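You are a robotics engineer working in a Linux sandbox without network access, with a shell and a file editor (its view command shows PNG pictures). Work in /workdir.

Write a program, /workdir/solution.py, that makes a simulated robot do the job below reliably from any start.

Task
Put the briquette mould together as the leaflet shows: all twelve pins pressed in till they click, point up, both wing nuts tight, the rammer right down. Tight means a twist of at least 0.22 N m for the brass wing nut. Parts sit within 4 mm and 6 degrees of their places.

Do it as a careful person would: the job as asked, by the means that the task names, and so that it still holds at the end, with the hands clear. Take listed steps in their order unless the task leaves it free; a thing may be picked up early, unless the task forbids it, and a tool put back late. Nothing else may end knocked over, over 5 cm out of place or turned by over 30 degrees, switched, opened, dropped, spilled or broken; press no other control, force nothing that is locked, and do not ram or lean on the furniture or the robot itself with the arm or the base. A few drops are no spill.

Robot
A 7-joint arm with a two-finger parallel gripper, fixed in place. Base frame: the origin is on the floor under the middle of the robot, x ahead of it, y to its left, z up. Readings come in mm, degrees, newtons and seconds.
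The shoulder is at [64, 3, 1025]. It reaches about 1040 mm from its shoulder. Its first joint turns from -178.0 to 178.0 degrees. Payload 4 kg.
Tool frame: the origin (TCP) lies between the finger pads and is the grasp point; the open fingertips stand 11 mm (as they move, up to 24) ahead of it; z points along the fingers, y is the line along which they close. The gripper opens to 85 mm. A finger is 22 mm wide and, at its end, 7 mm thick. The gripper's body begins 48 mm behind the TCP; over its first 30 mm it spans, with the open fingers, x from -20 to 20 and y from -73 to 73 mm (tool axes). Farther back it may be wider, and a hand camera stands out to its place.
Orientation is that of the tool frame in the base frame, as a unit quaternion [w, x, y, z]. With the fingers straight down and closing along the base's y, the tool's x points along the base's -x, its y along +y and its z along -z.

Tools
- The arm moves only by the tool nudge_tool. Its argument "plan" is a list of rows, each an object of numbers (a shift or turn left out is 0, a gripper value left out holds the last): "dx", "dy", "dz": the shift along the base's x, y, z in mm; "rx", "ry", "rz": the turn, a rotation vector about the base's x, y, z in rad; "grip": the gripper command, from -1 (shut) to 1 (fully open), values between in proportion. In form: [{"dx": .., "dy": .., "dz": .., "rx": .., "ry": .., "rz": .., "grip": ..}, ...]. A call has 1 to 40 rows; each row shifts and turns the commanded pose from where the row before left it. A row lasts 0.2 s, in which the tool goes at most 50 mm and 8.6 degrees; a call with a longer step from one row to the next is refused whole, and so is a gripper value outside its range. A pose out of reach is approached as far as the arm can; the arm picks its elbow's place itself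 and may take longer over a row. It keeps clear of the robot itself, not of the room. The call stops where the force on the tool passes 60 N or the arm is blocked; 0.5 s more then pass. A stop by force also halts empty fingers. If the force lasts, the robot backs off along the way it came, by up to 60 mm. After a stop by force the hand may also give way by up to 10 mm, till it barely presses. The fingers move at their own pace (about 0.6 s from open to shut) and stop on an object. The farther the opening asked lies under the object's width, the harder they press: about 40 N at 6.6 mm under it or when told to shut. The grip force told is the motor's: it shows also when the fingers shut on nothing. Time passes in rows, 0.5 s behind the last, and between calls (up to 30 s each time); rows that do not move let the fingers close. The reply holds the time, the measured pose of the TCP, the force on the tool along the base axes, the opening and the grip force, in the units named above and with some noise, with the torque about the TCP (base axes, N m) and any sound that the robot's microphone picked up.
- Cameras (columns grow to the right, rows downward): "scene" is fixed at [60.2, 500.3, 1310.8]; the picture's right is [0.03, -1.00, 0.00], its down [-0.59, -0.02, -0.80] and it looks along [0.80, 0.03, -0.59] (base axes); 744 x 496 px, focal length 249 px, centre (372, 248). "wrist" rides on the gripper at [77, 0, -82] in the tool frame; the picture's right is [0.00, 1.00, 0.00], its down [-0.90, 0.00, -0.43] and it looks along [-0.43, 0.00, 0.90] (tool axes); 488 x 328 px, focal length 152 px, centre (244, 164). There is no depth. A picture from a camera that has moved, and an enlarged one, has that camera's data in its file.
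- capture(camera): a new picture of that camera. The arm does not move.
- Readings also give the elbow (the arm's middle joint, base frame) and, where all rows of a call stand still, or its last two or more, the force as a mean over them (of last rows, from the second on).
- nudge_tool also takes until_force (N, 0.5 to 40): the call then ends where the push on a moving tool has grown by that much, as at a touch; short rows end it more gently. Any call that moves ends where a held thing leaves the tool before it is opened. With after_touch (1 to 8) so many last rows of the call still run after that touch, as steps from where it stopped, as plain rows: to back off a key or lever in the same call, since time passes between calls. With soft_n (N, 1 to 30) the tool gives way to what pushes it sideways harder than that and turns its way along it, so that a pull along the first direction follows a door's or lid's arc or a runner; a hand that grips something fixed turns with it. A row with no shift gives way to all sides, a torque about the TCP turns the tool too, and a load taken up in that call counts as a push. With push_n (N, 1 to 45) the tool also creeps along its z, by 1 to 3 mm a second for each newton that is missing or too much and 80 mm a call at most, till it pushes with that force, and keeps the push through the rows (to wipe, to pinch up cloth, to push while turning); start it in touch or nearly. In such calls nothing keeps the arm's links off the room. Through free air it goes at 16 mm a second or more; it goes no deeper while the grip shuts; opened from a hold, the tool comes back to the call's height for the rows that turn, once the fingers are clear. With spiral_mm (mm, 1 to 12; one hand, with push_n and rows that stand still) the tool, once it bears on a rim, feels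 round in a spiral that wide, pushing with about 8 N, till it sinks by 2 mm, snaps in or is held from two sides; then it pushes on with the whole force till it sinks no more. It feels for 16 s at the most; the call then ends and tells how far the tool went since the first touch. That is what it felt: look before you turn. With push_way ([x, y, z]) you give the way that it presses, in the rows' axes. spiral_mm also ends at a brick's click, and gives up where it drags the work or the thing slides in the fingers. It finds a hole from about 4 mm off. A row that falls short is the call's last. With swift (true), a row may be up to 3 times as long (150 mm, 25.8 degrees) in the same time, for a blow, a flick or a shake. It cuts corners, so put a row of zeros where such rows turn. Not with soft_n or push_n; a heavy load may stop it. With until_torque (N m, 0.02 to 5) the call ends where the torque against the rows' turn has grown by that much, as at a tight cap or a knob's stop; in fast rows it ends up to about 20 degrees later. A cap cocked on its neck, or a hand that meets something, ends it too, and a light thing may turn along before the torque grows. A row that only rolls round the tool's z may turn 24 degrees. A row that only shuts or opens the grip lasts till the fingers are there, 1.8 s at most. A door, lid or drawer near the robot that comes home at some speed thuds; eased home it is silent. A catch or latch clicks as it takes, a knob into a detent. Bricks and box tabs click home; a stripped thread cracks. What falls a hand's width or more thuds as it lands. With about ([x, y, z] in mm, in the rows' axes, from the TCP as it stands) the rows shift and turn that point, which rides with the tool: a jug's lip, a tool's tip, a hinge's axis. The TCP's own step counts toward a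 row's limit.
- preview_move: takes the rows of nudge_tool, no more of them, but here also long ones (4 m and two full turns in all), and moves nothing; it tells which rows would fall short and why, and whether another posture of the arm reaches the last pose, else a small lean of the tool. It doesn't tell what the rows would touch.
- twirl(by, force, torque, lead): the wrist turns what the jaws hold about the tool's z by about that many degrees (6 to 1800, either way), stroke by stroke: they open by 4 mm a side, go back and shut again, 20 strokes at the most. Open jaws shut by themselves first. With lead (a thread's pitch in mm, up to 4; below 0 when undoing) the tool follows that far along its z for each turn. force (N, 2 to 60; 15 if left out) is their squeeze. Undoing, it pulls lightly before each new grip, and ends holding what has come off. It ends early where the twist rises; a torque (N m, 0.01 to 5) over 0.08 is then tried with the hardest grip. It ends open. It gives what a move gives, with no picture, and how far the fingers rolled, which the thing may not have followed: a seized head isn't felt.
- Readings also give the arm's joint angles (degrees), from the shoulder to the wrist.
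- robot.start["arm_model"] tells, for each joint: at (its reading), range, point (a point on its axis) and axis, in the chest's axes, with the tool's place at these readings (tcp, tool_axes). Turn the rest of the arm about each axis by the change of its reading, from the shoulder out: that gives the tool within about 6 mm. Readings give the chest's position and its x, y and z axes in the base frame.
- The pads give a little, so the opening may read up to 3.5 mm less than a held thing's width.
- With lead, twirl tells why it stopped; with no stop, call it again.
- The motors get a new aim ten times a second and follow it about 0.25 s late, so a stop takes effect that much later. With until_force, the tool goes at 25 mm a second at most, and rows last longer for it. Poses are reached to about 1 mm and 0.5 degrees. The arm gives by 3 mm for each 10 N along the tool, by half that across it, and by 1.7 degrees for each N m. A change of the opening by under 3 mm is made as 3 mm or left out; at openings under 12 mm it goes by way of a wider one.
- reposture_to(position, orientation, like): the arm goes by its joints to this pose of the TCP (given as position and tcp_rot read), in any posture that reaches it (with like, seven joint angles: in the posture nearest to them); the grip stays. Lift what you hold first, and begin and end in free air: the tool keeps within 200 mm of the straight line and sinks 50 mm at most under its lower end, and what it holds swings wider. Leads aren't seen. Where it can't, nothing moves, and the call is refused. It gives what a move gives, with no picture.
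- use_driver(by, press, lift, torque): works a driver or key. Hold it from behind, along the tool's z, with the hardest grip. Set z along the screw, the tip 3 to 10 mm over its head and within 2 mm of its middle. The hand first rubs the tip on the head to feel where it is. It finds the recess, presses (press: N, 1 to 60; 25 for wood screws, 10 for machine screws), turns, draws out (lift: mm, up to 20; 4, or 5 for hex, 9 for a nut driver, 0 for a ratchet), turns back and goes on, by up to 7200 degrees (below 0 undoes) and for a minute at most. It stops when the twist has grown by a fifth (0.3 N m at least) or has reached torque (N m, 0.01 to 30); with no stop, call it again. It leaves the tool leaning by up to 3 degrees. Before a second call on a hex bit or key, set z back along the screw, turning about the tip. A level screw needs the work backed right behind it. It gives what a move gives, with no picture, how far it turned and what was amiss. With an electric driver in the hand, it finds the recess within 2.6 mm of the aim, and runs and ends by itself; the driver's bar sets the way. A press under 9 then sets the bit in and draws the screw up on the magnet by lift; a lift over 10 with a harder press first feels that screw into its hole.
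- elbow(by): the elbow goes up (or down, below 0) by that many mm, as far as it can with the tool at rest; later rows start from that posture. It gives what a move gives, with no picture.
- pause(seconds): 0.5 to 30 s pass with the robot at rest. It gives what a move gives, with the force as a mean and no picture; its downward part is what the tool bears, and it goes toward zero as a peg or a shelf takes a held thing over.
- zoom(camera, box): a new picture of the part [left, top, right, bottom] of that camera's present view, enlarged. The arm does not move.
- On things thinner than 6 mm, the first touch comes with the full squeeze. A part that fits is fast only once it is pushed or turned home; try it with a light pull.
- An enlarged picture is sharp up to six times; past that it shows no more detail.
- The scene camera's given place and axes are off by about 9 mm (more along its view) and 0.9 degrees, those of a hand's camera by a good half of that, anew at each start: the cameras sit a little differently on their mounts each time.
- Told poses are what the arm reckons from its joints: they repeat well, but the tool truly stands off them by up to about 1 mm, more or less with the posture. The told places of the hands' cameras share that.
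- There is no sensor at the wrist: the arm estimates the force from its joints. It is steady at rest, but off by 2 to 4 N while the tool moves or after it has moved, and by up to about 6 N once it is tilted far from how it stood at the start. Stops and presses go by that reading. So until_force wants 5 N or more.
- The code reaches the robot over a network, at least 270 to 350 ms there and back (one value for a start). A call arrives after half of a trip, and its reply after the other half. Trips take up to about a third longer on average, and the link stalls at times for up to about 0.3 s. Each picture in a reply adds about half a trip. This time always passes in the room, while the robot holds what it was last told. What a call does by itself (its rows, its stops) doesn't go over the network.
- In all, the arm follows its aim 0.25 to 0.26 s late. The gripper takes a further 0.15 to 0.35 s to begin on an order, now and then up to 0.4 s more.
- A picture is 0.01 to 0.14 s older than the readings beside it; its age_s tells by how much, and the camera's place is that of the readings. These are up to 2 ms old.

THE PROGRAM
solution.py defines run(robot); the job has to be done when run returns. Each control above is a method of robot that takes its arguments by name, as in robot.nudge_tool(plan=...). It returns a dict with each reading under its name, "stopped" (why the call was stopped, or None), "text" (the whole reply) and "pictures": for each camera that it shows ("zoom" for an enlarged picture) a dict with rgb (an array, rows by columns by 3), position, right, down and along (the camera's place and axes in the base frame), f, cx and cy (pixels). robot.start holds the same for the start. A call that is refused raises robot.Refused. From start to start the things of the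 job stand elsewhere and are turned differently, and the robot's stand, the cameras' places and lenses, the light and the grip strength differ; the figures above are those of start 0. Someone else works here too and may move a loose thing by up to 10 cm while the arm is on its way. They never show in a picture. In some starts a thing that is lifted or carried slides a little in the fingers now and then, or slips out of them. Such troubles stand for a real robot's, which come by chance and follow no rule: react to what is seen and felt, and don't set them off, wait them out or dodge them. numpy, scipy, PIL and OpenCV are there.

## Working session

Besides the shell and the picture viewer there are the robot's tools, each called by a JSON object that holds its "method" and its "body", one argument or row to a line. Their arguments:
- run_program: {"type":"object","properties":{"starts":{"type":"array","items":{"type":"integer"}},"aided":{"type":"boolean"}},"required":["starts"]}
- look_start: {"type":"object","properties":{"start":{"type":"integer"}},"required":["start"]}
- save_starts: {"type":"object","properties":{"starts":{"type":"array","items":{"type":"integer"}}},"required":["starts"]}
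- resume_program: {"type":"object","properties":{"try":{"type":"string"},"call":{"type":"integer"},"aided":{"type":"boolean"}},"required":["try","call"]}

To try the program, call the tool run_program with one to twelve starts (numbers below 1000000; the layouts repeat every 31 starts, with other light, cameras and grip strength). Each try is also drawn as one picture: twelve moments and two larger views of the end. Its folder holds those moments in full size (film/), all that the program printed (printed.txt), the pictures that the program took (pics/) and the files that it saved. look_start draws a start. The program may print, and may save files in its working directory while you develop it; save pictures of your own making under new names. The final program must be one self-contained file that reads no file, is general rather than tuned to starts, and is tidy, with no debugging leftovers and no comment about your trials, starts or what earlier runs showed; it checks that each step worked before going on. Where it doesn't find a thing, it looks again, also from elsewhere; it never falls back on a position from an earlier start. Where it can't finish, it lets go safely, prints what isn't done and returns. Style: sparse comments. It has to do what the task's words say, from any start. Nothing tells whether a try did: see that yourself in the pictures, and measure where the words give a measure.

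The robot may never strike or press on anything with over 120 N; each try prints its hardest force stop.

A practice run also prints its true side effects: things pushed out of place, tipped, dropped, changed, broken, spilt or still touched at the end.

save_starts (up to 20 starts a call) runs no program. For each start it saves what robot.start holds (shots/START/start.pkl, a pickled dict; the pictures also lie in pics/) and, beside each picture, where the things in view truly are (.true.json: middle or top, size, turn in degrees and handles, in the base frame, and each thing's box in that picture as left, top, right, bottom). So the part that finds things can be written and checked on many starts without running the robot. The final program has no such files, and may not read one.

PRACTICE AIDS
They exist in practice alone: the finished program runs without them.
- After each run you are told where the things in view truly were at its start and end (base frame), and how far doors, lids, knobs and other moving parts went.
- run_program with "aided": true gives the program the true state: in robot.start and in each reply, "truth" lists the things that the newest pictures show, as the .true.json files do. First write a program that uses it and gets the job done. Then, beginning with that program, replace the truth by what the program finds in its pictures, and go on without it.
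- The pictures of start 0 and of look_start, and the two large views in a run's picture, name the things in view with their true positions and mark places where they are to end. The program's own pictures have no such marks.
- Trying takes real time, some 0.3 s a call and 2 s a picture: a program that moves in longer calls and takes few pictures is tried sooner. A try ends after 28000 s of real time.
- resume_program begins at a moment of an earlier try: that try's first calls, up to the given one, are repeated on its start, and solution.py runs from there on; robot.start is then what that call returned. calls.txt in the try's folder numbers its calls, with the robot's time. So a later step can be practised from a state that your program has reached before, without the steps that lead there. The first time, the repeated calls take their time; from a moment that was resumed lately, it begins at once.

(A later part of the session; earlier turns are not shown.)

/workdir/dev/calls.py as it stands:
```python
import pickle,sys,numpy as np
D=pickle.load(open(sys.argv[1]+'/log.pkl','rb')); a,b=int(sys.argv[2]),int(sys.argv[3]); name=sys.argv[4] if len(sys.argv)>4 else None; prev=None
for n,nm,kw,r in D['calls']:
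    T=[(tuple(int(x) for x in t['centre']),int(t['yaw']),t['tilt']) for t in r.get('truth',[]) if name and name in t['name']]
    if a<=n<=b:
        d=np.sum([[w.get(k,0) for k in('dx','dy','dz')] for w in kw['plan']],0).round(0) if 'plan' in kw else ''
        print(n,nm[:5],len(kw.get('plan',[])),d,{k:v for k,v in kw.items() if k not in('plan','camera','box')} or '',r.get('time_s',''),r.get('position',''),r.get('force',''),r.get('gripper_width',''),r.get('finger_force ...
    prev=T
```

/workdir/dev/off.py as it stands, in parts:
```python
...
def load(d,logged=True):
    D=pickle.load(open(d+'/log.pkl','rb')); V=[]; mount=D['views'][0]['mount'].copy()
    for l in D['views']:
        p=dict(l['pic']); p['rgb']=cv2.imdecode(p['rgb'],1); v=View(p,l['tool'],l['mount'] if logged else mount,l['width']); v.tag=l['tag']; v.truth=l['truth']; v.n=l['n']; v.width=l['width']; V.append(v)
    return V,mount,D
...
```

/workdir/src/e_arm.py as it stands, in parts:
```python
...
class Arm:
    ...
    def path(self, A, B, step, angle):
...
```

```bash
cd /workdir; F='\] (in|push|base|cal|wrist|touch|board|survey|pin) '; for s in 0 6 9; do echo == $s; grep -vE "$F" runs/021_start$s/notes.txt | grep -v '^ ' | sed 's/stopped in row \([0-9]*\).*/row \1/; s/np.float64//g; s/array//g; s/  */ /g' | cut -c1-150 | awk '!(/SNAG the pin/)' | head -42; done
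```

```text
== 0
[26 61] == checkpoint survey
[28 67] rack [404.2 551.9 831.4] y135.0 l0.0 0.44
[48 108] SABOTAGE 8 12
[48 108] DROP pin 1 [571.7 444.4 875.8] left the tool [([384.0, 500.0, 789.0], -45.0, 0), ([588.0, 389.0, 794.0], -45.0, 1), ([419.0, 535.0, 789.0], -
[61 132] measure pin True 0.88 (([572. , 440.9, 808.2]), 0) [([572.0, 441.0, 809.0], -45.0, 0)]
[67 145] measure pin True 0.31 (([460.9, 558.9, 811.2]), 4) [([454.0, 571.0, 789.0], -45.0, 0)]
[99 204] SABOTAGE 1 18
[99 204] DROP pin 4 [443.9 492. 859. ] left the tool [([322.0, 562.0, 789.0], -45.0, 0), ([353.0, 531.0, 789.0], -45.0, 0), ([558.0, 389.0, 794.0], -4
[112 228] measure pin True 0.9 (([419.4, 535.9, 788.6]), 0) [([419.0, 536.0, 789.0], -45.0, 0)]
[118 241] measure pin True 0.18 (([535.7, 431.6, 803.1]), 9) []
[124 254] measure pin True 0.25 (([540. , 400.4, 782.6]), 10) [([558.0, 389.0, 794.0], -45.0, 0)]
[190 387] Traceback (most recent call last):
Refused: row 1 steps farther than a row can; nothing moved

== 6
[26 58] == checkpoint survey
[28 64] rack [262.6 552.3 832. ] y135.0 l0.0 0.52
[36 80] SABOTAGE 13 19
[36 80] DROP pin 2 [489. 389.9 876. ] left the tool [([501.0, 353.0, 773.0], 29.0, 90)]
[49 103] measure pin True 0.27 (([435.3, 367. , 799.2]), 9) []
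[55 116] measure pin True 0.28 (([420.4, 362. , 807.7]), 8) []
[61 128] measure pin True 0.4 (([435. , 378.8, 792.4]), 6) []
[67 141] measure pin True 0.41 (([421.2, 356.8, 784.5]), 8) []
[73 153] measure pin True 0.28 (([435.3, 409.9, 808.5]), 8) []
[79 165] measure pin True 0.21 (([454.2, 435. , 799.2]), 16) []
[85 178] measure pin False 0.51 (([500.5, 352.3, 773. ]), 90) [([501.0, 353.0, 773.0], 29.0, 90)]
[91 190] measure pin False 0.5 (([500.7, 352.6, 773. ]), 90) [([501.0, 353.0, 773.0], 29.0, 90)]
[91 190] right pin pin 2 (36, (-7.5), 0, ([-60., 121., -21.]))
[93 199] check pin 2 [ 0.2 0.2 0. -0. -0. -0.2] 0.78
[95 204] take pin 2 [ 0.9 0.1 -0.1 0.2 0.1 0.3] tilt 36.0 width 12.0 11.6 [-0.6, 0.1, -0.6] [([501.0, 353.0, 773.0], 29.0, 90)]
[100 222] set pin 2 1.61 11.6 [([475.0, 517.0, 790.0], 75.0, 0)]
[122 264] SABOTAGE 7 12
[122 264] DROP pin 1 [431.5 446.8 876.3] left the tool [([243.0, 500.0, 789.0], -45.0, 0), ([446.0, 389.0, 794.0], 75.0, 1), ([278.0, 535.0, 789.0], -
[135 287] measure pin True 0.86 (([435.1, 439.3, 808.7]), 0) [([435.0, 439.0, 809.0], -45.0, 0)]
[141 299] measure pin True 0.31 (([319.4, 561. , 804.5]), 5) [([313.0, 571.0, 789.0], -45.0, 0)]
[147 312] measure pin True 0.33 (([400. , 404.8, 801.1]), 4) []
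[153 324] measure pin True 0.32 (([406.2, 396.3, 805.4]), 13) []
[173 359] SABOTAGE 3 14
[173 359] DROP pin 5 [311.1 439.2 864.9] left the tool [([180.0, 562.0, 789.0], -45.0, 0), ([211.0, 531.0, 789.0], -45.0, 0), ([302.0, 416.0, 760.0], 
[186 383] measure pin True 0.29 (([392.4, 408.3, 785.4]), 9) []
[192 397] measure pin True 0.4 (([213.6, 528.3, 806.2]), 9) [([211.0, 531.0, 789.0], -45.0, 0)]
[198 410] measure pin True 0.35 (([252.7, 559. , 797. ]), 6) [([247.0, 566.0, 789.0], -45.0, 0)]
[204 422] measure pin False 0.72 (([301.5, 416.1, 758.3]), 105) [([302.0, 416.0, 760.0], 22.0, 103)]
[236 485] SABOTAGE 7 17
[236 485] DROP pin 8 [394.2 480.6 863.9] left the tool [([381.0, 469.0, 773.0], 54.0, 90), ([302.0, 416.0, 760.0], 22.0, 103), ([446.0, 389.0, 794.0],
[249 508] measure pin True 0.21 (([448.1, 421.5, 786.8]), 7) []
[255 520] measure pin True 0.3 (([290.4, 589.4, 810.7]), 4) [([282.0, 602.0, 789.0], -45.0, 0)]
[261 533] measure pin True 0.21 (([483.7, 345.7, 798.2]), 8) []
[267 545] measure pin False 0.44 (([379.5, 471. , 773. ]), 90) [([381.0, 469.0, 773.0], 54.0, 90)]
[285 580] measure pin True 0.34 (([395. , 368.6, 808.9]), 15) [([417.0, 389.0, 794.0], -45.0, 1)]
[291 594] measure pin False 0.6 (([301.5, 416. , 760. ]), 103) []
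[315 640] measure pin False 0.59 (([380.3, 470.3, 773. ]), 90) [([381.0, 469.0, 773.0], 54.0, 90)]
[321 652] measure pin False 0.63 (([381.3, 469.6, 773. ]), 90) [([381.0, 469.0, 773.0], 54.0, 90)]
[321 652] right pin pin 0 (18, (-6.6), 90, ([-60., 122., -21.]))
[323 656] check pin 0 [ 0. 0. -0. 0. 0. -0.1] 0.75
[325 661] take pin 0 [ 0.5 0.1 -0.6 0.1 -0.3 0. ] tilt 18.0 width 12.0 11.6 [0.1, 0.6, 0.1] [([382.0, 469.0, 773.0], 56.0, 90)]
[329 674] set pin 0 0.32 11.6 [([475.0, 518.0, 753.0], -88.0, 90)]
== 9
[26 62] == checkpoint survey
[28 68] rack [333.1 551.1 831.2] y135.0 l0.0 0.49
[108 234] SABOTAGE 12 18
[108 234] DROP pin 3 [575.7 372.5 874. ] left the tool [([516.0, 423.0, 794.0], -43.0, 0), ([487.0, 389.0, 793.0], -45.0, 0), ([517.0, 389.0, 794.0], 
[121 260] measure pin True 0.39 (([539.1, 379. , 789.1]), 13) []
[127 273] measure pin True 0.33 (([502. , 365.4, 785.8]), 16) [([502.0, 374.0, 794.0], -45.0, 0)]
[133 287] measure pin True 0.3 (([522.6, 351.7, 809.9]), 9) []
[139 300] measure pin True 0.34 (([508.9, 360.9, 811.6]), 14) []
[145 313] measure pin False 0.59 (([580.9, 352.3, 772.2]), 90) [([582.0, 351.0, 773.0], 18.0, 90)]
[151 327] measure pin False 0.59 (([580.8, 352.5, 772.2]), 90) [([582.0, 351.0, 773.0], 18.0, 90)]
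[151 327] right pin pin 0 (24, (-7.6), 0, ([-120., 112., -21.]))
[153 336] check pin 0 [ 0. 0. -0. -0. -0. 0.1] 0.6
[155 341] take pin 0 [-0.2 0.5 0.6 0. 0. 0.1] tilt 24.0 width 12.0 11.6 [1.4, -1.5, -0.7] [([517.0, 389.0, 794.0], -44.0, 1), ([536.0, 403.0, 794.0], 
[159 353] SABOTAGE 35 52
[159 353] DROP pin 0 [508.3 487.7 870.5] left the tool [([516.0, 423.0, 794.0], -43.0, 0), ([487.0, 389.0, 793.0], -45.0, 0), ([517.0, 389.0, 794.0], 
[172 380] measure pin False 0.6 (([551.6, 505.5, 752.7]), 90) [([552.0, 507.0, 753.0], -75.0, 90)]
[228 502] SABOTAGE 10 21
[228 502] DROP pin 9 [432.2 392. 864.2] left the tool [([488.0, 422.0, 794.0], -47.0, 1), ([516.0, 423.0, 793.0], -43.0, 0), ([487.0, 389.0, 793.0], -
[241 526] measure pin True 0.79 (([405.6, 449.6, 788.9]), 1) [([406.0, 450.0, 789.0], -22.0, 0)]
[247 540] measure pin True 0.49 (([470.9, 390.3, 785.2]), 2) [([487.0, 389.0, 793.0], -45.0, 0), ([468.0, 403.0, 793.0], -44.0, 0)]
[265 576] measure pin False 0.54 (([551.5, 505.5, 752.2]), 90) [([552.0, 507.0, 753.0], -75.0, 90)]
[265 576] right pin pin 0 None
[265 576] Traceback (most recent call last):
<run_path>.Trouble: a pin is missing or out of the fingers' reach
```

```bash
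cd /workdir && grep -A14 Traceback runs/021_start0/notes.txt | grep -E 'line|^    [a-z]' | cut -c1-110| tail -8; python dev/calls.py runs/021_start0 187 191 | cut -c1-170;  F='\] (in|push|base|cal|wrist|touch|board|survey|pin) '; grep -vE "$F" runs/021_start6/notes.txt | grep -v '^ ' | sed 's/np.float64//g; s/array//g; s/  */ /g' | cut -c1-130 | awk '{split($1,a,"["); if (a[2]+0>329) print}' | head -12; python - <<'E'
import pickle
D=pickle.load(open('/workdir/runs/021_start6/log.pkl','rb'))
L=[(n,len(kw.get('plan',[])),r) for n,nm,kw,r in D['calls'] if n>329 and 'plan' in kw and (('reach' in r['text']) or (r['stopped'] and 'changed' not in r['stopped']))]
for n,l,r in L[:3]: print(n,l,r['position'],r['tcp_rot'],r['joint angles'],r['text'].split('\n')[-1][:220])
E
```

```text
  File "solution.py", line 1847, in body
    j.press_pins(); checkpoint(j,'pins')
  File "solution.py", line 1525, in press_pins
    self.attempt(lambda: self.fit_pin(k), 16)
  File "solution.py", line 1320, in attempt
    if step():
  File "solution.py", line 1525, in <lambda>
    self.attempt(lambda: self.fit_pin(k), 16)
187 nudge 4 [ -1.  -0. -60.]  381.0 [323.5, 558.3, 827.6] [0.8, -2.0, 0.2] 26.4 0.0   
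188 nudge 2 [0. 0. 0.]  382.9 [323.2, 558.4, 828.1] [0.6, -2.0, 0.6] 11.9 39.5   
189 nudge 2 [-0.  0. 28.]  384.1 [323.4, 558.7, 855.7] [-1.5, -1.3, -0.8] 11.9 39.5   
190 nudge 16 [ 229. -237.    8.]  387.4 [496.4, 400.7, 864.0] [-2.4, -1.6, 2.3] 0.0 32.1  in row 13: the held thing left the tool; the co 
[351 716] SABOTAGE 11 18
[351 716] DROP pin 11 [414.8 463.7 876.6] left the tool [([385.0, 494.0, 789.0], -62.0, 0), ([475.0, 518.0, 753.0], -88.0, 90), ([
[351 716] SNAG the pin 11 slipped from the fingers
[364 740] measure pin True 0.9 (([384.8, 495.2, 789.3]), 0) [([385.0, 494.0, 789.0], -62.0, 0)]
[370 752] measure pin True 0.25 (([292.8, 581. , 808.6]), 7) [([282.0, 602.0, 789.0], -45.0, 0)]
[400 810] measure pin False 0.69 (([301.7, 416.2, 757.5]), 104) [([302.0, 415.0, 760.0], 22.0, 103)]
[400 810] right pin pin 1 (62, (-7.4), 0, ([ 20., 121., -21.]))
[402 815] check pin 1 [ 0.3 0.3 0. -0. -0. 0.5] 0.75
[404 820] take pin 1 [ 0.3 0.5 0.7 -0.1 -0.1 -0. ] tilt 61.99 width 12.0 12.0 [-1.6, -0.2, -0.2] [([302.0, 415.0, 760.0], 21.0, 10
[409 840] set pin 1 1.06 12.0 [([532.0, 459.0, 790.0], -111.0, 1)]
[425 874] SNAG the hand was stopped on its way
[428 878] SNAG the hand was stopped on its way
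424 25 [225.1, 586.5, 903.4] [0.001, 0.596, 0.803, -0.001] [51.1, 80.8, -108.0, 59.0, -88.8, -110.2, 175.5] chest axes: [[1.0, 0.0, 0.0], [0.0, 1.0, 0.0], [0.0, 0.0, 1.0]]
425 3 [224.2, 584.5, 925.4] [0.001, 0.6, 0.8, 0.001] [51.4, 78.5, -108.0, 57.7, -90.2, -111.3, 175.3] chest axes: [[1.0, 0.0, 0.0], [0.0, 1.0, 0.0], [0.0, 0.0, 1.0]]
426 3 [222.7, 582.9, 944.7] [0.001, 0.603, 0.798, 0.001] [53.5, 80.0, -116.5, 56.3, -83.4, -117.5, 175.3] chest axes: [[1.0, 0.0, 0.0], [0.0, 1.0, 0.0], [0.0, 0.0, 1.0]]
```

```bash
cd /workdir && python - <<'E'
import pickle,numpy as np
for run,a,b in (('021_start6',399,424),('019_start7',427,446)):
  D=pickle.load(open('/workdir/runs/%s/log.pkl'%run,'rb'))
  for n,nm,kw,r in D['calls']:
    if a<=n<=b and 'plan' in kw and len(kw['plan'])>6: print(n,len(kw['plan']),np.round(r['position']),np.round(r['joint angles']).astype(int),np.round(r['elbow']))
print(D['calls'][-1][3].keys())
import sys; sys.path.insert(0,'/workdir/dev')
D=pickle.load(open('/workdir/runs/021_start9/log.pkl','rb'))
J=np.array([r['joint angles'] for n,nm,kw,r in D['calls'][5:] if 'plan' in kw]); print(J.min(0),J.max(0))
E
sed -n 1,30p dev/kin.py
```

```text
399 12 [376. 283. 906.] [ 13  28 -29 104   2  50  80] [ 249.   36. 1399.]
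401 16 [300. 390. 793.] [-18  82 -60 122 -11   3 135] [ 453. -139. 1086.]
403 8 [292. 421. 778.] [-13  85 -60 120 -10  -1 135] [ 466. -105. 1065.]
406 40 [445. 436. 890.] [  34   58  -45   56 -141  -88  133] [ 357.  191. 1254.]
407 28 [542. 445. 798.] [  11   87  -70   34 -154  -85   97] [ 473.   73. 1056.]
412 18 [526. 463. 889.] [  30   65  -55   44 -132  -87   93] [ 393.  179. 1210.]
417 20 [356. 407. 874.] [  22   50  -59   88 -134  -68   67] [ 360.  113. 1297.]
420 11 [394. 405. 834.] [  21   56  -57   86 -131  -66   70] [ 383.  116. 1268.]
424 25 [225. 586. 903.] [  51   81 -108   59  -89 -110  176] [ 331.  314. 1098.]
428 21 [573. 172. 792.] [-31  94 -68 136 171  81 -81] [ 415. -224.  999.]
430 9 [603. 184. 774.] [-30  96 -68 130 172  77 -81] [ 420. -214.  989.]
434 29 [637. 176. 800.] [-13  85 -76  40  40  93 -18] [ 465. -107. 1070.]
439 20 [498. 311. 895.] [  18   48  -50   83   52   74 -118] [ 355.   85. 1313.]
441 17 [577. 186. 895.] [-10  58 -69  76  53  80 -36] [ 407.  -74. 1252.]
443 17 [590.  36. 895.] [-40  69 -89  84  60  79  36] [ 350. -261. 1183.]
445 33 [625. 201. 809.] [   0   60  -44   68   41   67 -135] [ 422.   -8. 1239.]
dict_keys(['stopped', 'text', 'time_s', 'position', 'tcp_rot', 'force', 'moment', 'gripper_width', 'finger_force', 'joint angles', 'elbow', "joints allow a turn about the tool's z of", 'chest position', 'chest axes', 'truth'])
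[  -0.9   26.6  -32.7   26.7  -42.    21.1 -117.4] [ 87.1  63.8  41.1  92.6  25.8  91.  103.5]
import numpy as np, pickle
from scipy.spatial.transform import Rotation as Ro
class Arm:
    def __init__(s,st):
        m=st["arm_model"]; s.at=np.array(m["at"]); s.rng=np.array(m["range"]); s.pt=np.array(m["point"]); s.ax=np.array(m["axis"])
        s.ax/=np.linalg.norm(s.ax,axis=1)[:,None]
        s.tcp=np.array(m["tcp"]); s.R=np.array(m["tool_axes"]).T; s.chest=np.array(st["chest position"])
    def fk(s,q):
        R=np.eye(3); t=np.zeros(3); pts=[]; axs=[]
        for i in range(7):
            pts.append(R@s.pt[i]+t+s.chest); axs.append(R@s.ax[i])
            Ri=Ro.from_rotvec(s.ax[i]*np.radians(q[i]-s.at[i])).as_matrix()
            t=R@(s.pt[i]-Ri@s.pt[i])+t; R=R@Ri
        return R@s.tcp+t+s.chest, R@s.R, np.array(pts), np.array(axs)
if __name__=="__main__":
    np.set_printoptions(precision=1,suppress=True,linewidth=200)
    for i in range(20):
        st=pickle.load(open(f'shots/{i}/start.pkl','rb'))
        a=Arm(st); p,R,pts,axs=a.fk(np.zeros(7))
        print(i,st["joint angles"],st['tcp_rot'],p)
    np.set_printoptions(precision=3)
    print(pts,axs,R)
    print(a.fk([0,40,0,80,0,60,0])[:2])
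```

```bash
cd /workdir && wc -l src/*.py && cat src/a_geom.py src/e_arm.py
```

```text
   95 src/a_geom.py
  279 src/b_view.py
   95 src/c_parts.py
  101 src/c_pin.py
  112 src/d_nut.py
  101 src/d_room.py
  146 src/e_arm.py
  264 src/f_bench.py
  600 src/g_job.py
 1793 total
"""Assembles the briquette mould: pins, lifter, barrel, wing nuts, rammer. Units: mm, degrees, N."""
import cv2
import numpy as np
from numpy.linalg import inv, norm
from scipy import ndimage
from scipy.spatial import ConvexHull
from scipy.spatial.transform import Rotation

UP = np.array([0.0, 0.0, 1.0])


class Trouble(Exception):
    """A step could not be done."""


class Snag(Trouble):
    """Something went wrong that is worth another try."""


# ---------------------------------------------------------------- poses (4 x 4)

def shift(x=0.0, y=0.0, z=0.0):
    T = np.eye(4)
    T[:3, 3] = x, y, z
    return T


def turn(x=0.0, y=0.0, z=0.0):
    T = np.eye(4)
    T[:3, :3] = Rotation.from_rotvec([x, y, z], degrees=True).as_matrix()
    return T


def stand(p, yaw=0.0):
    return shift(*p) @ turn(z=yaw)


def down(p, yaw, tilt=0.0):
    """Tool pointing down, its x toward yaw, leaning so that it points that way by tilt."""
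    return stand(p, yaw) @ turn(y=-tilt) @ turn(x=180)


def apply(T, P):
    return np.asarray(P, float) @ T[:3, :3].T + T[:3, 3]


def moved(T, x):
    """T shifted by x[:3] and turned by x[3:] about its own origin, in the outer axes."""
    M = turn(*x[3:6]) @ T
    M[:3, 3] = T[:3, 3] + x[:3]
    return M


def between(A, B):
    return np.r_[B[:3, 3] - A[:3, 3], Rotation.from_matrix(B[:3, :3] @ A[:3, :3].T).as_rotvec(degrees=True)]


def heading(v):
    return float(np.degrees(np.arctan2(v[1], v[0])))


def yaw_of(T):
    return heading(T[:, 0])


def lean_of(T):
    return float(np.degrees(np.arccos(np.clip(T[2, 2], -1, 1))))


def wrap(a, period=360.0):
    return (a + period / 2) % period - period / 2


def polar(r, a, z=0.0):
    a = np.radians(a)
    return np.stack(np.broadcast_arrays(r * np.cos(a), r * np.sin(a), z), -1)


def gap(a, b):
    return norm(np.asarray(a)[..., :2] - np.asarray(b)[..., :2], axis=-1)


def box(xs, ys, zs):
    return np.array([[x, y, z] for x in xs for y in ys for z in zs], float)


def drum(r, z0, z1, at=(0, 0)):
    return np.concatenate([polar(r, np.arange(0, 360, 18), z) for z in (z0, z1)]) + np.r_[at[:2], 0]


def tip_ahead(width):
    """How far the fingertips stand ahead of the TCP at this opening."""
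    return float(np.sqrt(57.15 ** 2 - (width / 2 - 4.9) ** 2) - 32.5)


# ---------------------------------------------------------------- the arm

WRIST_BACK, WRIST_REACH = 309.7, 722.0


class Arm:
    """Moves the tool between poses and takes pictures. aim is the pose last commanded."""

    def __init__(self, robot):
        self.robot, self.reply = robot, robot.start
        self.shoulder = np.array(robot.start["chest position"]) + [60.0, 0.0, 0.0]
        self.aim = self.pose
        self.wide = robot.start["pictures"]["wrist"]
        self.told_mount = inv(self.pose) @ View(self.wide).told
        self.mount = self.told_mount.copy()
        self.heard = ""

    @property
    def pose(self):
        T = shift(*self.reply["position"])
        T[:3, :3] = Rotation.from_quat(np.roll(self.reply["tcp_rot"], -1)).as_matrix()
        return T

    @property
    def width(self):
        return self.reply["gripper_width"]

    @property
    def clicked(self):
        return "snap" in self.heard or "click" in self.heard

    def azimuth(self, p):
        return heading(np.asarray(p)[:2] - self.shoulder[:2])

    def stretch(self, T):
        """How far the wrist would be beyond its reach."""
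        return norm(apply(T, [0, 0, -WRIST_BACK]) - self.shoulder) - WRIST_REACH

    def within_reach(self, T):
        wrist = apply(T, [0, 0, -WRIST_BACK]) - self.shoulder
        over = norm(wrist[:2]) - np.sqrt(max((WRIST_REACH + 6) ** 2 - wrist[2] ** 2, 0))
        return shift(*(-max(over, 0) * wrist[:2] / norm(wrist[:2]))) @ T

    def roll_of(self, T):
        """The tool's yaw, unwrapped the way that the last joint can turn."""
        az = self.azimuth(T[:3, 3])
        return az + wrap(heading(T[:, 1]) + 90 - az)

    def path(self, A, B, step, angle):
        ya, yb = self.roll_of(A), self.roll_of(B)
        level = turn(z=-ya) @ A
        lean = between(level, turn(z=-yb) @ B)[3:]
        way = B[:3, 3] - A[:3, 3]
        n = int(max(norm(way) / step, (abs(yb - ya) + norm(lean)) / angle)) + 1
        out = []
        for s in np.arange(1, n + 1) / n:
            T = turn(z=ya + s * (yb - ya)) @ turn(*(s * lean)) @ level
            T[:3, 3] = A[:3, 3] + s * way
            out.append(self.within_reach(T) if norm(way) > 25 else T)
        return out

    def run(self, poses, width=None, **stops):
        """Sends the poses as rows. True if the tool was stopped on the way."""
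        self.heard = ""
        for k in range(0, len(poses), 40):
            chunk, start = poses[k:k + 40], self.aim
            steps = [between(a, b) for a, b in zip([start] + chunk, chunk)]
            rows = [dict(zip(("dx", "dy", "dz", "rx", "ry", "rz"), np.r_[d[:3], np.radians(d[3:])].tolist())) for d in steps]
            if width is not None:
                rows[0]["grip"] = float(np.clip(width / 42.5 - 1, -1, 1))
            self.reply = self.robot.nudge_tool(plan=rows, **stops)
            self.heard += str(self.reply.get("heard") or "")
            self.aim = chunk[-1]
            if self.reply["stopped"] or "out of reach" in self.reply["text"]:
                self.aim = self.stopped_at([start] + chunk) if stops else self.pose
                return True
        return False

    def stopped_at(self, poses):
        """The place on the commanded way that is nearest to where the tool stands."""
        here = self.pose
        fine = [moved(a, s * between(a, b)) for a, b in zip(poses, poses[1:]) for s in np.linspace(0, 1, 11)]
        return min(fine, key=lambda T: norm(between(T, here)))

    def move(self, *goals, width=None, step=45.0, angle=7.5, still=0, **stops):
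        poses, at = [], self.aim
        for goal in goals:
            poses += poses[-1:] + self.path(at, goal, step, angle)
            at = poses[-1]
        return self.run(poses + poses[-1:] * still, width, **stops)

    def settle(self):
        """In free air, takes up where the tool really comes to stand, which changes with posture and load."""
        error = between(self.aim, self.pose)
        self.aim = moved(self.aim, error if norm(error) > 0.9 else error / 2)

    def rise(self, by, width=None, step=30.0):
        self.move(shift(z=by) @ self.aim, width=width, step=step, still=1)
        self.settle()

    def grip(self, width):
        self.run([self.aim] * 2, width)
        return self.width

    def touch(self, depth, force=7.0, step=4.0):
        """Goes down by depth at most. True if it met something."""
        return self.move(shift(z=-depth) @ self.aim, step=step, until_force=force)

    def reposture(self, T):
        az = self.azimuth(T[:3, 3])
        q = np.roll(Rotation.from_matrix(T[:3, :3]).as_quat(), 1)
        self.reply = self.robot.reposture_to(position=T[:3, 3].tolist(), orientation=q.tolist(),
                                             like=[az, 20, 0, 80, 0, 80, self.roll_of(T) - az])
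        self.aim = T

    def look(self, target=None, radius=None):
        """A wrist picture, enlarged so that it just holds a ball of that radius about the target."""
        if target is None:
            pic = self.robot.capture(camera="wrist")["pictures"]["wrist"]
        else:
            wide = View(self.wide, self.pose, self.mount)
            size = np.array(wide.free.shape[::-1], float)
            uv = wide.project(np.asarray(target) + radius * (wide.pose[:3, :2] @ polar(1.0, np.arange(0, 360, 30))[:, :2].T).T)
            half = size / 2 * np.clip((np.ptp(uv, axis=0) / size).max(), 1 / 6, 1)
            mid = np.clip((uv.min(0) + uv.max(0)) / 2, half, size - half)
            pic = self.robot.zoom(camera="wrist", box=np.r_[mid - half, mid + half].round().astype(int).tolist())["pictures"]["zoom"]
        tool = View(pic).told @ inv(self.told_mount)
        tool[:3, 3] = self.reply["position"]
        return View(pic, tool, self.mount, self.width)

    def viewpoint(self, target, floor, side=0.0, lean=0.0):
        """A pose for looking at the target with the fingertips at the height floor.

        side turns the view away from the robot's direction, lean slants it outward."""
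        yaw = self.azimuth(target) + side
        for extra in np.arange(0, 60, 4.0):
            for tilt in np.arange(max(lean + extra - 10, 0), lean + extra + 27, 4.0):
                T = down([0, 0, 0], yaw, tilt)
                T[2, 3] = floor + 24
                eye = (T @ self.mount)[:3, 3]
                T[:2, 3] = target[:2] - eye[:2] - polar((eye[2] - target[2]) * np.tan(np.radians(lean + extra)), yaw)[:2]
                if self.stretch(T) < 0:
                    return T
        return self.within_reach(T)
```

```bash
cd /workdir && cat src/f_bench.py
```

```text
# ---------------------------------------------------------------- the job

class Bench:
    """What is known of the table, and the moves that every step uses. things: name -> pose."""

    def __init__(self, robot):
        self.robot, self.arm = robot, Arm(robot)
        self.things = {}
        self.seated, self.fitted = [], set()
        self.held, self.held_width, self.lost_at, self.put_off = None, 0.0, {}, {}

    @property
    def base(self):
        return self.things["base"]

    def level(self, above_base=0.0):
        return self.base[2, 3] + above_base

    def on_base(self, x, y, z=0.0):
        return apply(self.base, [x, y, z])

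    def bulk(self, name, T=None):
        return [apply(self.things[name] if T is None else T, P) for P in BULK[name.split()[0]]]

    def relief(self, without=None, extra=()):
        pieces = [P for name in self.things if name != without for P in self.bulk(name)]
        pieces += [P for k in self.seated for P in self.bulk("pin", self.base @ shift(*HOLES[k] - PIN_DEPTH * UP))]
        return Relief(self.base[:3, 3], self.level(-BASE_THICK - BOARD_THICK), pieces + list(extra))

    def travel(self, goal, width=None):
        """Takes the empty hand up, over everything on the table, and down to the goal."""
        arm = self.arm
        hand = np.r_[finger_points(0), finger_points(85), body_points(85)]
        top = max([self.level(STUD_TOP)] + [P[:, 2].max() for name in self.things for P in self.bulk(name)])
        z = top + 16 - min((hand @ T[2, :3]).min() for T in (arm.aim, goal))
        way = [shift(z=z - T[2, 3]) @ T for T in (arm.aim, goal) if T[2, 3] < z - 1]
        if arm.move(*way, goal, width=width, still=2):
            arm.rise(30)
            raise Snag("the hand was stopped on its way")
        arm.settle()

    def view(self, target, radius, side=0.0, lean=0.0, above=STUD_TOP + 25, width=None):
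        self.travel(self.arm.viewpoint(target, self.level(above), side, lean), width)
        return self.arm.look(target, radius)

    def low_way(self, goal, vias, relief, points):
        """Poses from here by the vias to above the goal, at each place just high enough for those tool points."""
        arm = self.arm
        stops = np.array([arm.aim[:3, 3], *vias, goal[:3, 3]])
        along = np.r_[0, np.cumsum(gap(stops[1:], stops[:-1]) + 1e-3)]
        poses = [arm.aim] + arm.path(arm.aim, goal, 8 * max(norm(stops[-1] - stops[0]), 1) / max(along[-1], 8), 3.0)
        s = np.linspace(0, along[-1], len(poses))
        places = np.c_[np.interp(s, along, stops[:, 0]), np.interp(s, along, stops[:, 1]), np.zeros(len(s))]
        poses = [shift(*(p - T[:3, 3])) @ T for p, T in zip(places, poses)]
        need = np.array([16 - relief.above(apply(T, points), True) for T in poses])
        z = (need - 1.5 * np.maximum(abs(s[:, None] - s) - 12, 0)).max(1)
        z[0], z[-1] = max(z[0], stops[0, 2]), max(z[-1], stops[-1, 2])
        z = np.minimum(np.maximum.accumulate(z), np.maximum.accumulate(z[::-1])[::-1])
        return [shift(z=h) @ T for h, T in zip(z, poses)], z.mean() + 0.05 * along[-1]

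    def carry(self, goal, routes=((),)):
        """Takes the held part to that pose of it, by the lowest route."""
        arm, (name, held) = self.arm, self.held
        goal = goal @ inv(held)
        points = np.concatenate([finger_points(arm.width), body_points(arm.width), *self.bulk(name, held)])
        relief = self.relief()
        way = min((self.low_way(goal, vias, relief, points) for vias in routes), key=lambda w: w[1])[0]
        rows = arm.path(arm.aim, way[0], 25, 7) + [way[0]]
        for T, after in zip(way[1:], way[2:]):
            d = between(rows[-1], after)
            if norm(d[:3]) > 30 or norm(d[3:]) > 7:
                rows += arm.path(rows[-1], arm.within_reach(T), 40, 8)
        rows += arm.path(rows[-1], arm.within_reach(way[-1]), 40, 8)
        stopped = arm.run(rows + rows[-1:] + arm.path(rows[-1], goal, 25, 7) + [goal] * 2)
        self.check_hold()
        if stopped:
            raise Snag(f"the {name} met something on its way")
        arm.settle()

    def check_hold(self):
        arm = self.arm
        if "left the tool" in (arm.reply["stopped"] or "") or arm.width < min(self.held_width - 4, 0.6 * self.held_width):
            name, held = self.held
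            self.held = None
            self.lost_at[name.split()[0]] = (arm.pose @ held)[:3, 3]
            note('DROP', name, arm.pose[:3, 3], arm.reply['stopped'], truth(name.split()[0], arm.pose[:3, 3], 200))  # dev
            raise Snag(f"the {name} slipped from the fingers")

    def can_reach(self, tool, rise=0.0):
        arm = self.arm
        return (max(arm.stretch(tool), arm.stretch(shift(z=rise) @ tool)) < 0 and tool[2, 0] > -0.75 and tilt_of(tool) < 68
                and abs(arm.roll_of(tool) - arm.azimuth(tool[:3, 3])) < 150)

    def choose(self, name, grasps, goals, rise=(30, 30), own=(), costs=None):
        """The cheapest grasp with which the hand can take the part and set it at one of the goals, that goal and the cost."""
        arm, relief, best = self.arm, self.relief(name), (None, None, np.inf)
        start = self.relief(name, own) if len(own) else relief

        def strain(tool):
            return (tilt_of(tool) / 45) ** 2 + 0.004 * abs(arm.roll_of(tool) - arm.azimuth(tool[:3, 3]))
        for g in sorted(grasps, key=lambda g: g.cost + strain(g.tool)):
            if g.cost + strain(g.tool) > best[2]:
                break
            if not self.can_reach(g.tool, rise[0]) or any(start.clearance(g.tool @ shift(z=-back), *widths) < 0.3 for back, widths in (
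                    (0, (g.width, g.opening)), (15, (g.opening,)), (35, (g.opening,)))):
                continue
            relative = inv(self.things[name]) @ g.tool
            for goal, extra in zip(goals, costs or [0.0] * len(goals)):
                tool = goal @ relative
                cost = g.cost + strain(g.tool) + strain(tool) + extra
                if cost < best[2] and self.can_reach(tool, rise[1]) and relief.clearance(tool, g.width, g.width + 8) > 0.5:
                    best = g, goal, cost
        return best

    def free_spot(self, name, radius, near, lane=160):
        """The nearest place on the board, within easy reach, with that much room around it and a lane for the hand before it."""
        relief, board, shoulder = self.relief(name), self.things["board"], self.arm.shoulder
        spots = apply(board, box(np.arange(-440, 441, 10), np.arange(-170 + max(radius + 8, 62), 120, 10), (0,)))
        disc = np.concatenate([polar(r, np.arange(0, 360, 10)) for r in np.arange(radius, 0, -12)])
        flat = abs(relief.height(spots[:, None] + disc) - board[2, 3]).max(1) < 1
        toward = (shoulder - spots) * [1, 1, 0] / gap(spots, shoulder)[:, None]
        before = spots[:, None, None] + np.arange(0, lane + 1, 20)[:, None, None] * toward[:, None, None] + polar(35, np.arange(0, 360, 30))
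        flat &= relief.height(before, True).max((1, 2)) < board[2, 3] + 30
        if not flat.any():
            raise Trouble("no free place on the board")
        return min(spots[flat], key=lambda p: gap(p, near) + 10 * max(gap(p, shoulder) - 690, 0))

    def look_at(self, name, T):
        points = np.concatenate(self.bulk(name, T))
        middle = (points.min(0) + points.max(0)) / 2
        return self.arm.look(middle, norm(points - middle, axis=1).max() + 8)

    def take(self, name, grasp, shape):
        """Checks that the part is still there, shuts the fingers on it and lifts it a little. False if they did not get it."""
        arm, before, known = self.arm, grasp.tool @ shift(z=-35), self.things[name]
        self.travel(before, grasp.opening)
        T, share = fit([self.look_at(name, known)], shape, known, (0.3, 0.3, 0.05, 0.05, 0.05, 0.5), (2, 1.5, 1))
        note('check', name, between(known, T), share)  # dev
        if share < 0.35 or gap(T[:3, 3], known[:3, 3]) > 2.5:
            return False
        self.things[name], tool = T, T @ inv(known) @ grasp.tool
        arm.move(tool, step=5, still=1, until_force=12)
        off = between(tool, arm.pose)
        width = arm.grip(0) if norm(off[:3]) < 3 else -9
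        note('take', name, off, 'tilt', tilt_of(grasp.tool), 'width', grasp.width, width, arm.reply['force'], truth(name.split()[0], self.things[name][:3, 3]))  # dev
        if not max(grasp.width - 5, 0.5) < width < grasp.width + 4:
            arm.grip(grasp.opening)
            arm.move(before)
            arm.settle()
            return False
        self.held, self.held_width = (name, inv(arm.pose) @ self.things.pop(name)), width
        arm.move(shift(z=22) @ arm.aim, step=10, still=1)
        self.check_hold()
        arm.settle()
        return True

    def lower(self, goal, force=8.0, beyond=6.0):
        """Lowers the held part onto that pose till it bears. Returns how far above it the part stopped."""
        arm, tool = self.arm, goal @ inv(self.held[1])
        arm.move(shift(z=arm.aim[2, 3] - tool[2, 3]) @ tool, step=14, angle=3, still=1)
        arm.move(shift(z=-beyond) @ tool, step=5, until_force=force)
        self.check_hold()
        return arm.pose[2, 3] - tool[2, 3]

    def release(self, by=9.0, back=35.0):
        """Opens the fingers a little and draws them back along themselves."""
        arm, (name, held) = self.arm, self.held
        self.things[name], self.held = arm.pose @ held, None
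        arm.grip(max(arm.width + by, 14))
        arm.move(arm.aim @ shift(z=-back), step=15, still=1)
        arm.settle()

    def set_down(self, goal):
        self.carry(shift(z=22) @ goal)
        left = self.lower(goal, 6.0, 3.0)
        note('set', self.held[0], left, self.arm.width, truth(self.held[0].split()[0], goal[:3, 3]))  # dev
        self.release()

    def let_go(self):
        """Sets down whatever the hand holds, as it is turned, and lifts the hand clear."""
        arm = self.arm
        try:
            if self.held:
                name, held = self.held
                points = np.concatenate(self.bulk(name, arm.pose @ held))
                foot = np.r_[points[:, :2].mean(0), points[:, 2].min()]
                spot = self.free_spot(name, gap(points, foot).max() + 25 * (name[:3] in ("pin", "nut")), foot, 0)
                self.set_down(shift(*spot - foot) @ arm.pose @ held)
        except Trouble:
            if self.held:
                arm.touch(200, 6)
                self.release()
        arm.rise(40)

    def press_on(self, p, force=10.0):
        """Presses on that place with shut fingers. Returns the height at which they stopped."""
        arm = self.arm
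        self.travel(down(p + (tip_ahead(0) + 25) * UP, arm.azimuth(p)), 0)
        arm.touch(110, force)
        z = arm.pose[2, 3] - tip_ahead(0)
        arm.rise(p[2] + 25 - z)
        return z

    # ---- the base

    def base_in(self, view, centre, half, step, heights):
        """Likely poses of the base, best first."""
        found = sorted((f for dz in heights for f in search([view], base_shape(), centre + dz * UP, half, step)), key=lambda f: -f[1])
        return [T for k, (T, score) in enumerate(found)
                if score > 0.45 and all(gap(T[:3, 3], other[:3, 3]) > 90 for other, _ in found[:k])]

    def find_base(self):
        arm = self.arm
        ahead = np.array([550.0, 0.0, arm.shoulder[2] - 260])
        places = [T[:3, 3] for T in self.base_in(View(self.robot.start["pictures"]["scene"]), ahead, 800, 4.0, (-30, 0, 30))[:3]]
        places += [np.r_[arm.shoulder[:2], ahead[2]] + polar(600, a) for a in (0, 30, 60, -30, -60, 90, -90)]
        for k, place in enumerate(places):
            T = arm.viewpoint(place, ahead[2] + 175, 0, -10)
            if k == 0:
                arm.reposture(T)
            arm.move(T, width=0, still=2)
            view = arm.look()
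            for guess in self.base_in(view, np.r_[place[:2], ahead[2]], 300, 2.5, range(-45, 46, 15))[:2]:
                T, share = fit([view], base_shape(), guess, (30, 30, 30, 1, 1, 30), (10, 6, 4, 3))
                note('wrist', pp(T), share)  # dev
                if share > 0.7:
                    self.things["base"] = stand(T[:3, 3], arm.azimuth(T[:3, 3]) - 90 + wrap(yaw_of(T) - arm.azimuth(T[:3, 3]) + 90, 180))
                    return
        raise Trouble("the base was not found")

    def calibrate(self):
        """Finds the wrist camera's true mount from views of the base, and its height by a touch."""
        arm, views = self.arm, []
        for height, aside in ((185, [(55, -50, 125), (55, 50, 40), (55, -50, -40), (55, 50, -125)]),
                              (100, [(0, 0, -120), (0, 0, 120), (0, 0, 0)])):
            centre = self.on_base(0, 0)
            for x, y, side in aside:
                T = down(centre + height * UP, arm.azimuth(centre) + side) @ shift(-x, -y)
                arm.move(arm.within_reach(T), angle=8.3, still=2)
                views.append(arm.look(centre, 105))
            arm.mount[:] = arm.told_mount
            self.things["base"], share = calibrate(views, base_shape(), self.base, arm.mount)
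            note('cal', pp(self.base), share, between(arm.told_mount, arm.mount))  # dev
            if share < 0.45:
                raise Trouble("the views of the base do not agree")
        arm.move(down(self.on_base(0, 0, 60), arm.roll_of(arm.aim)))
        if not arm.touch(65):
            raise Trouble("the base was not felt")
        error = arm.pose[2, 3] - tip_ahead(0) - self.level()
        arm.mount[2, 3] -= error
        self.things["base"] = stand(self.base[:3, 3] + error * UP, yaw_of(self.base))
        note('touch', error, pp(self.base))  # dev
        arm.rise(120, width=30, step=45)

    def see_base(self, view=None):
        """Follows the base, which is loose, in a picture from where the hand is. False if it is not seen there."""
        view = view or self.arm.look(self.on_base(0, 0), 105)
        T, share = fit([view], base_shape(self.seated, "barrel" in self.fitted), self.base, (30, 30, 0.05, 0.02, 0.02, 30))
        note('base', between(self.base, T)[[0, 1, 5]], share)  # dev
        if share > 0.5:
            self.things["base"] = stand(np.r_[T[:2, 3], self.level()], yaw_of(T))
        return share > 0.5
```

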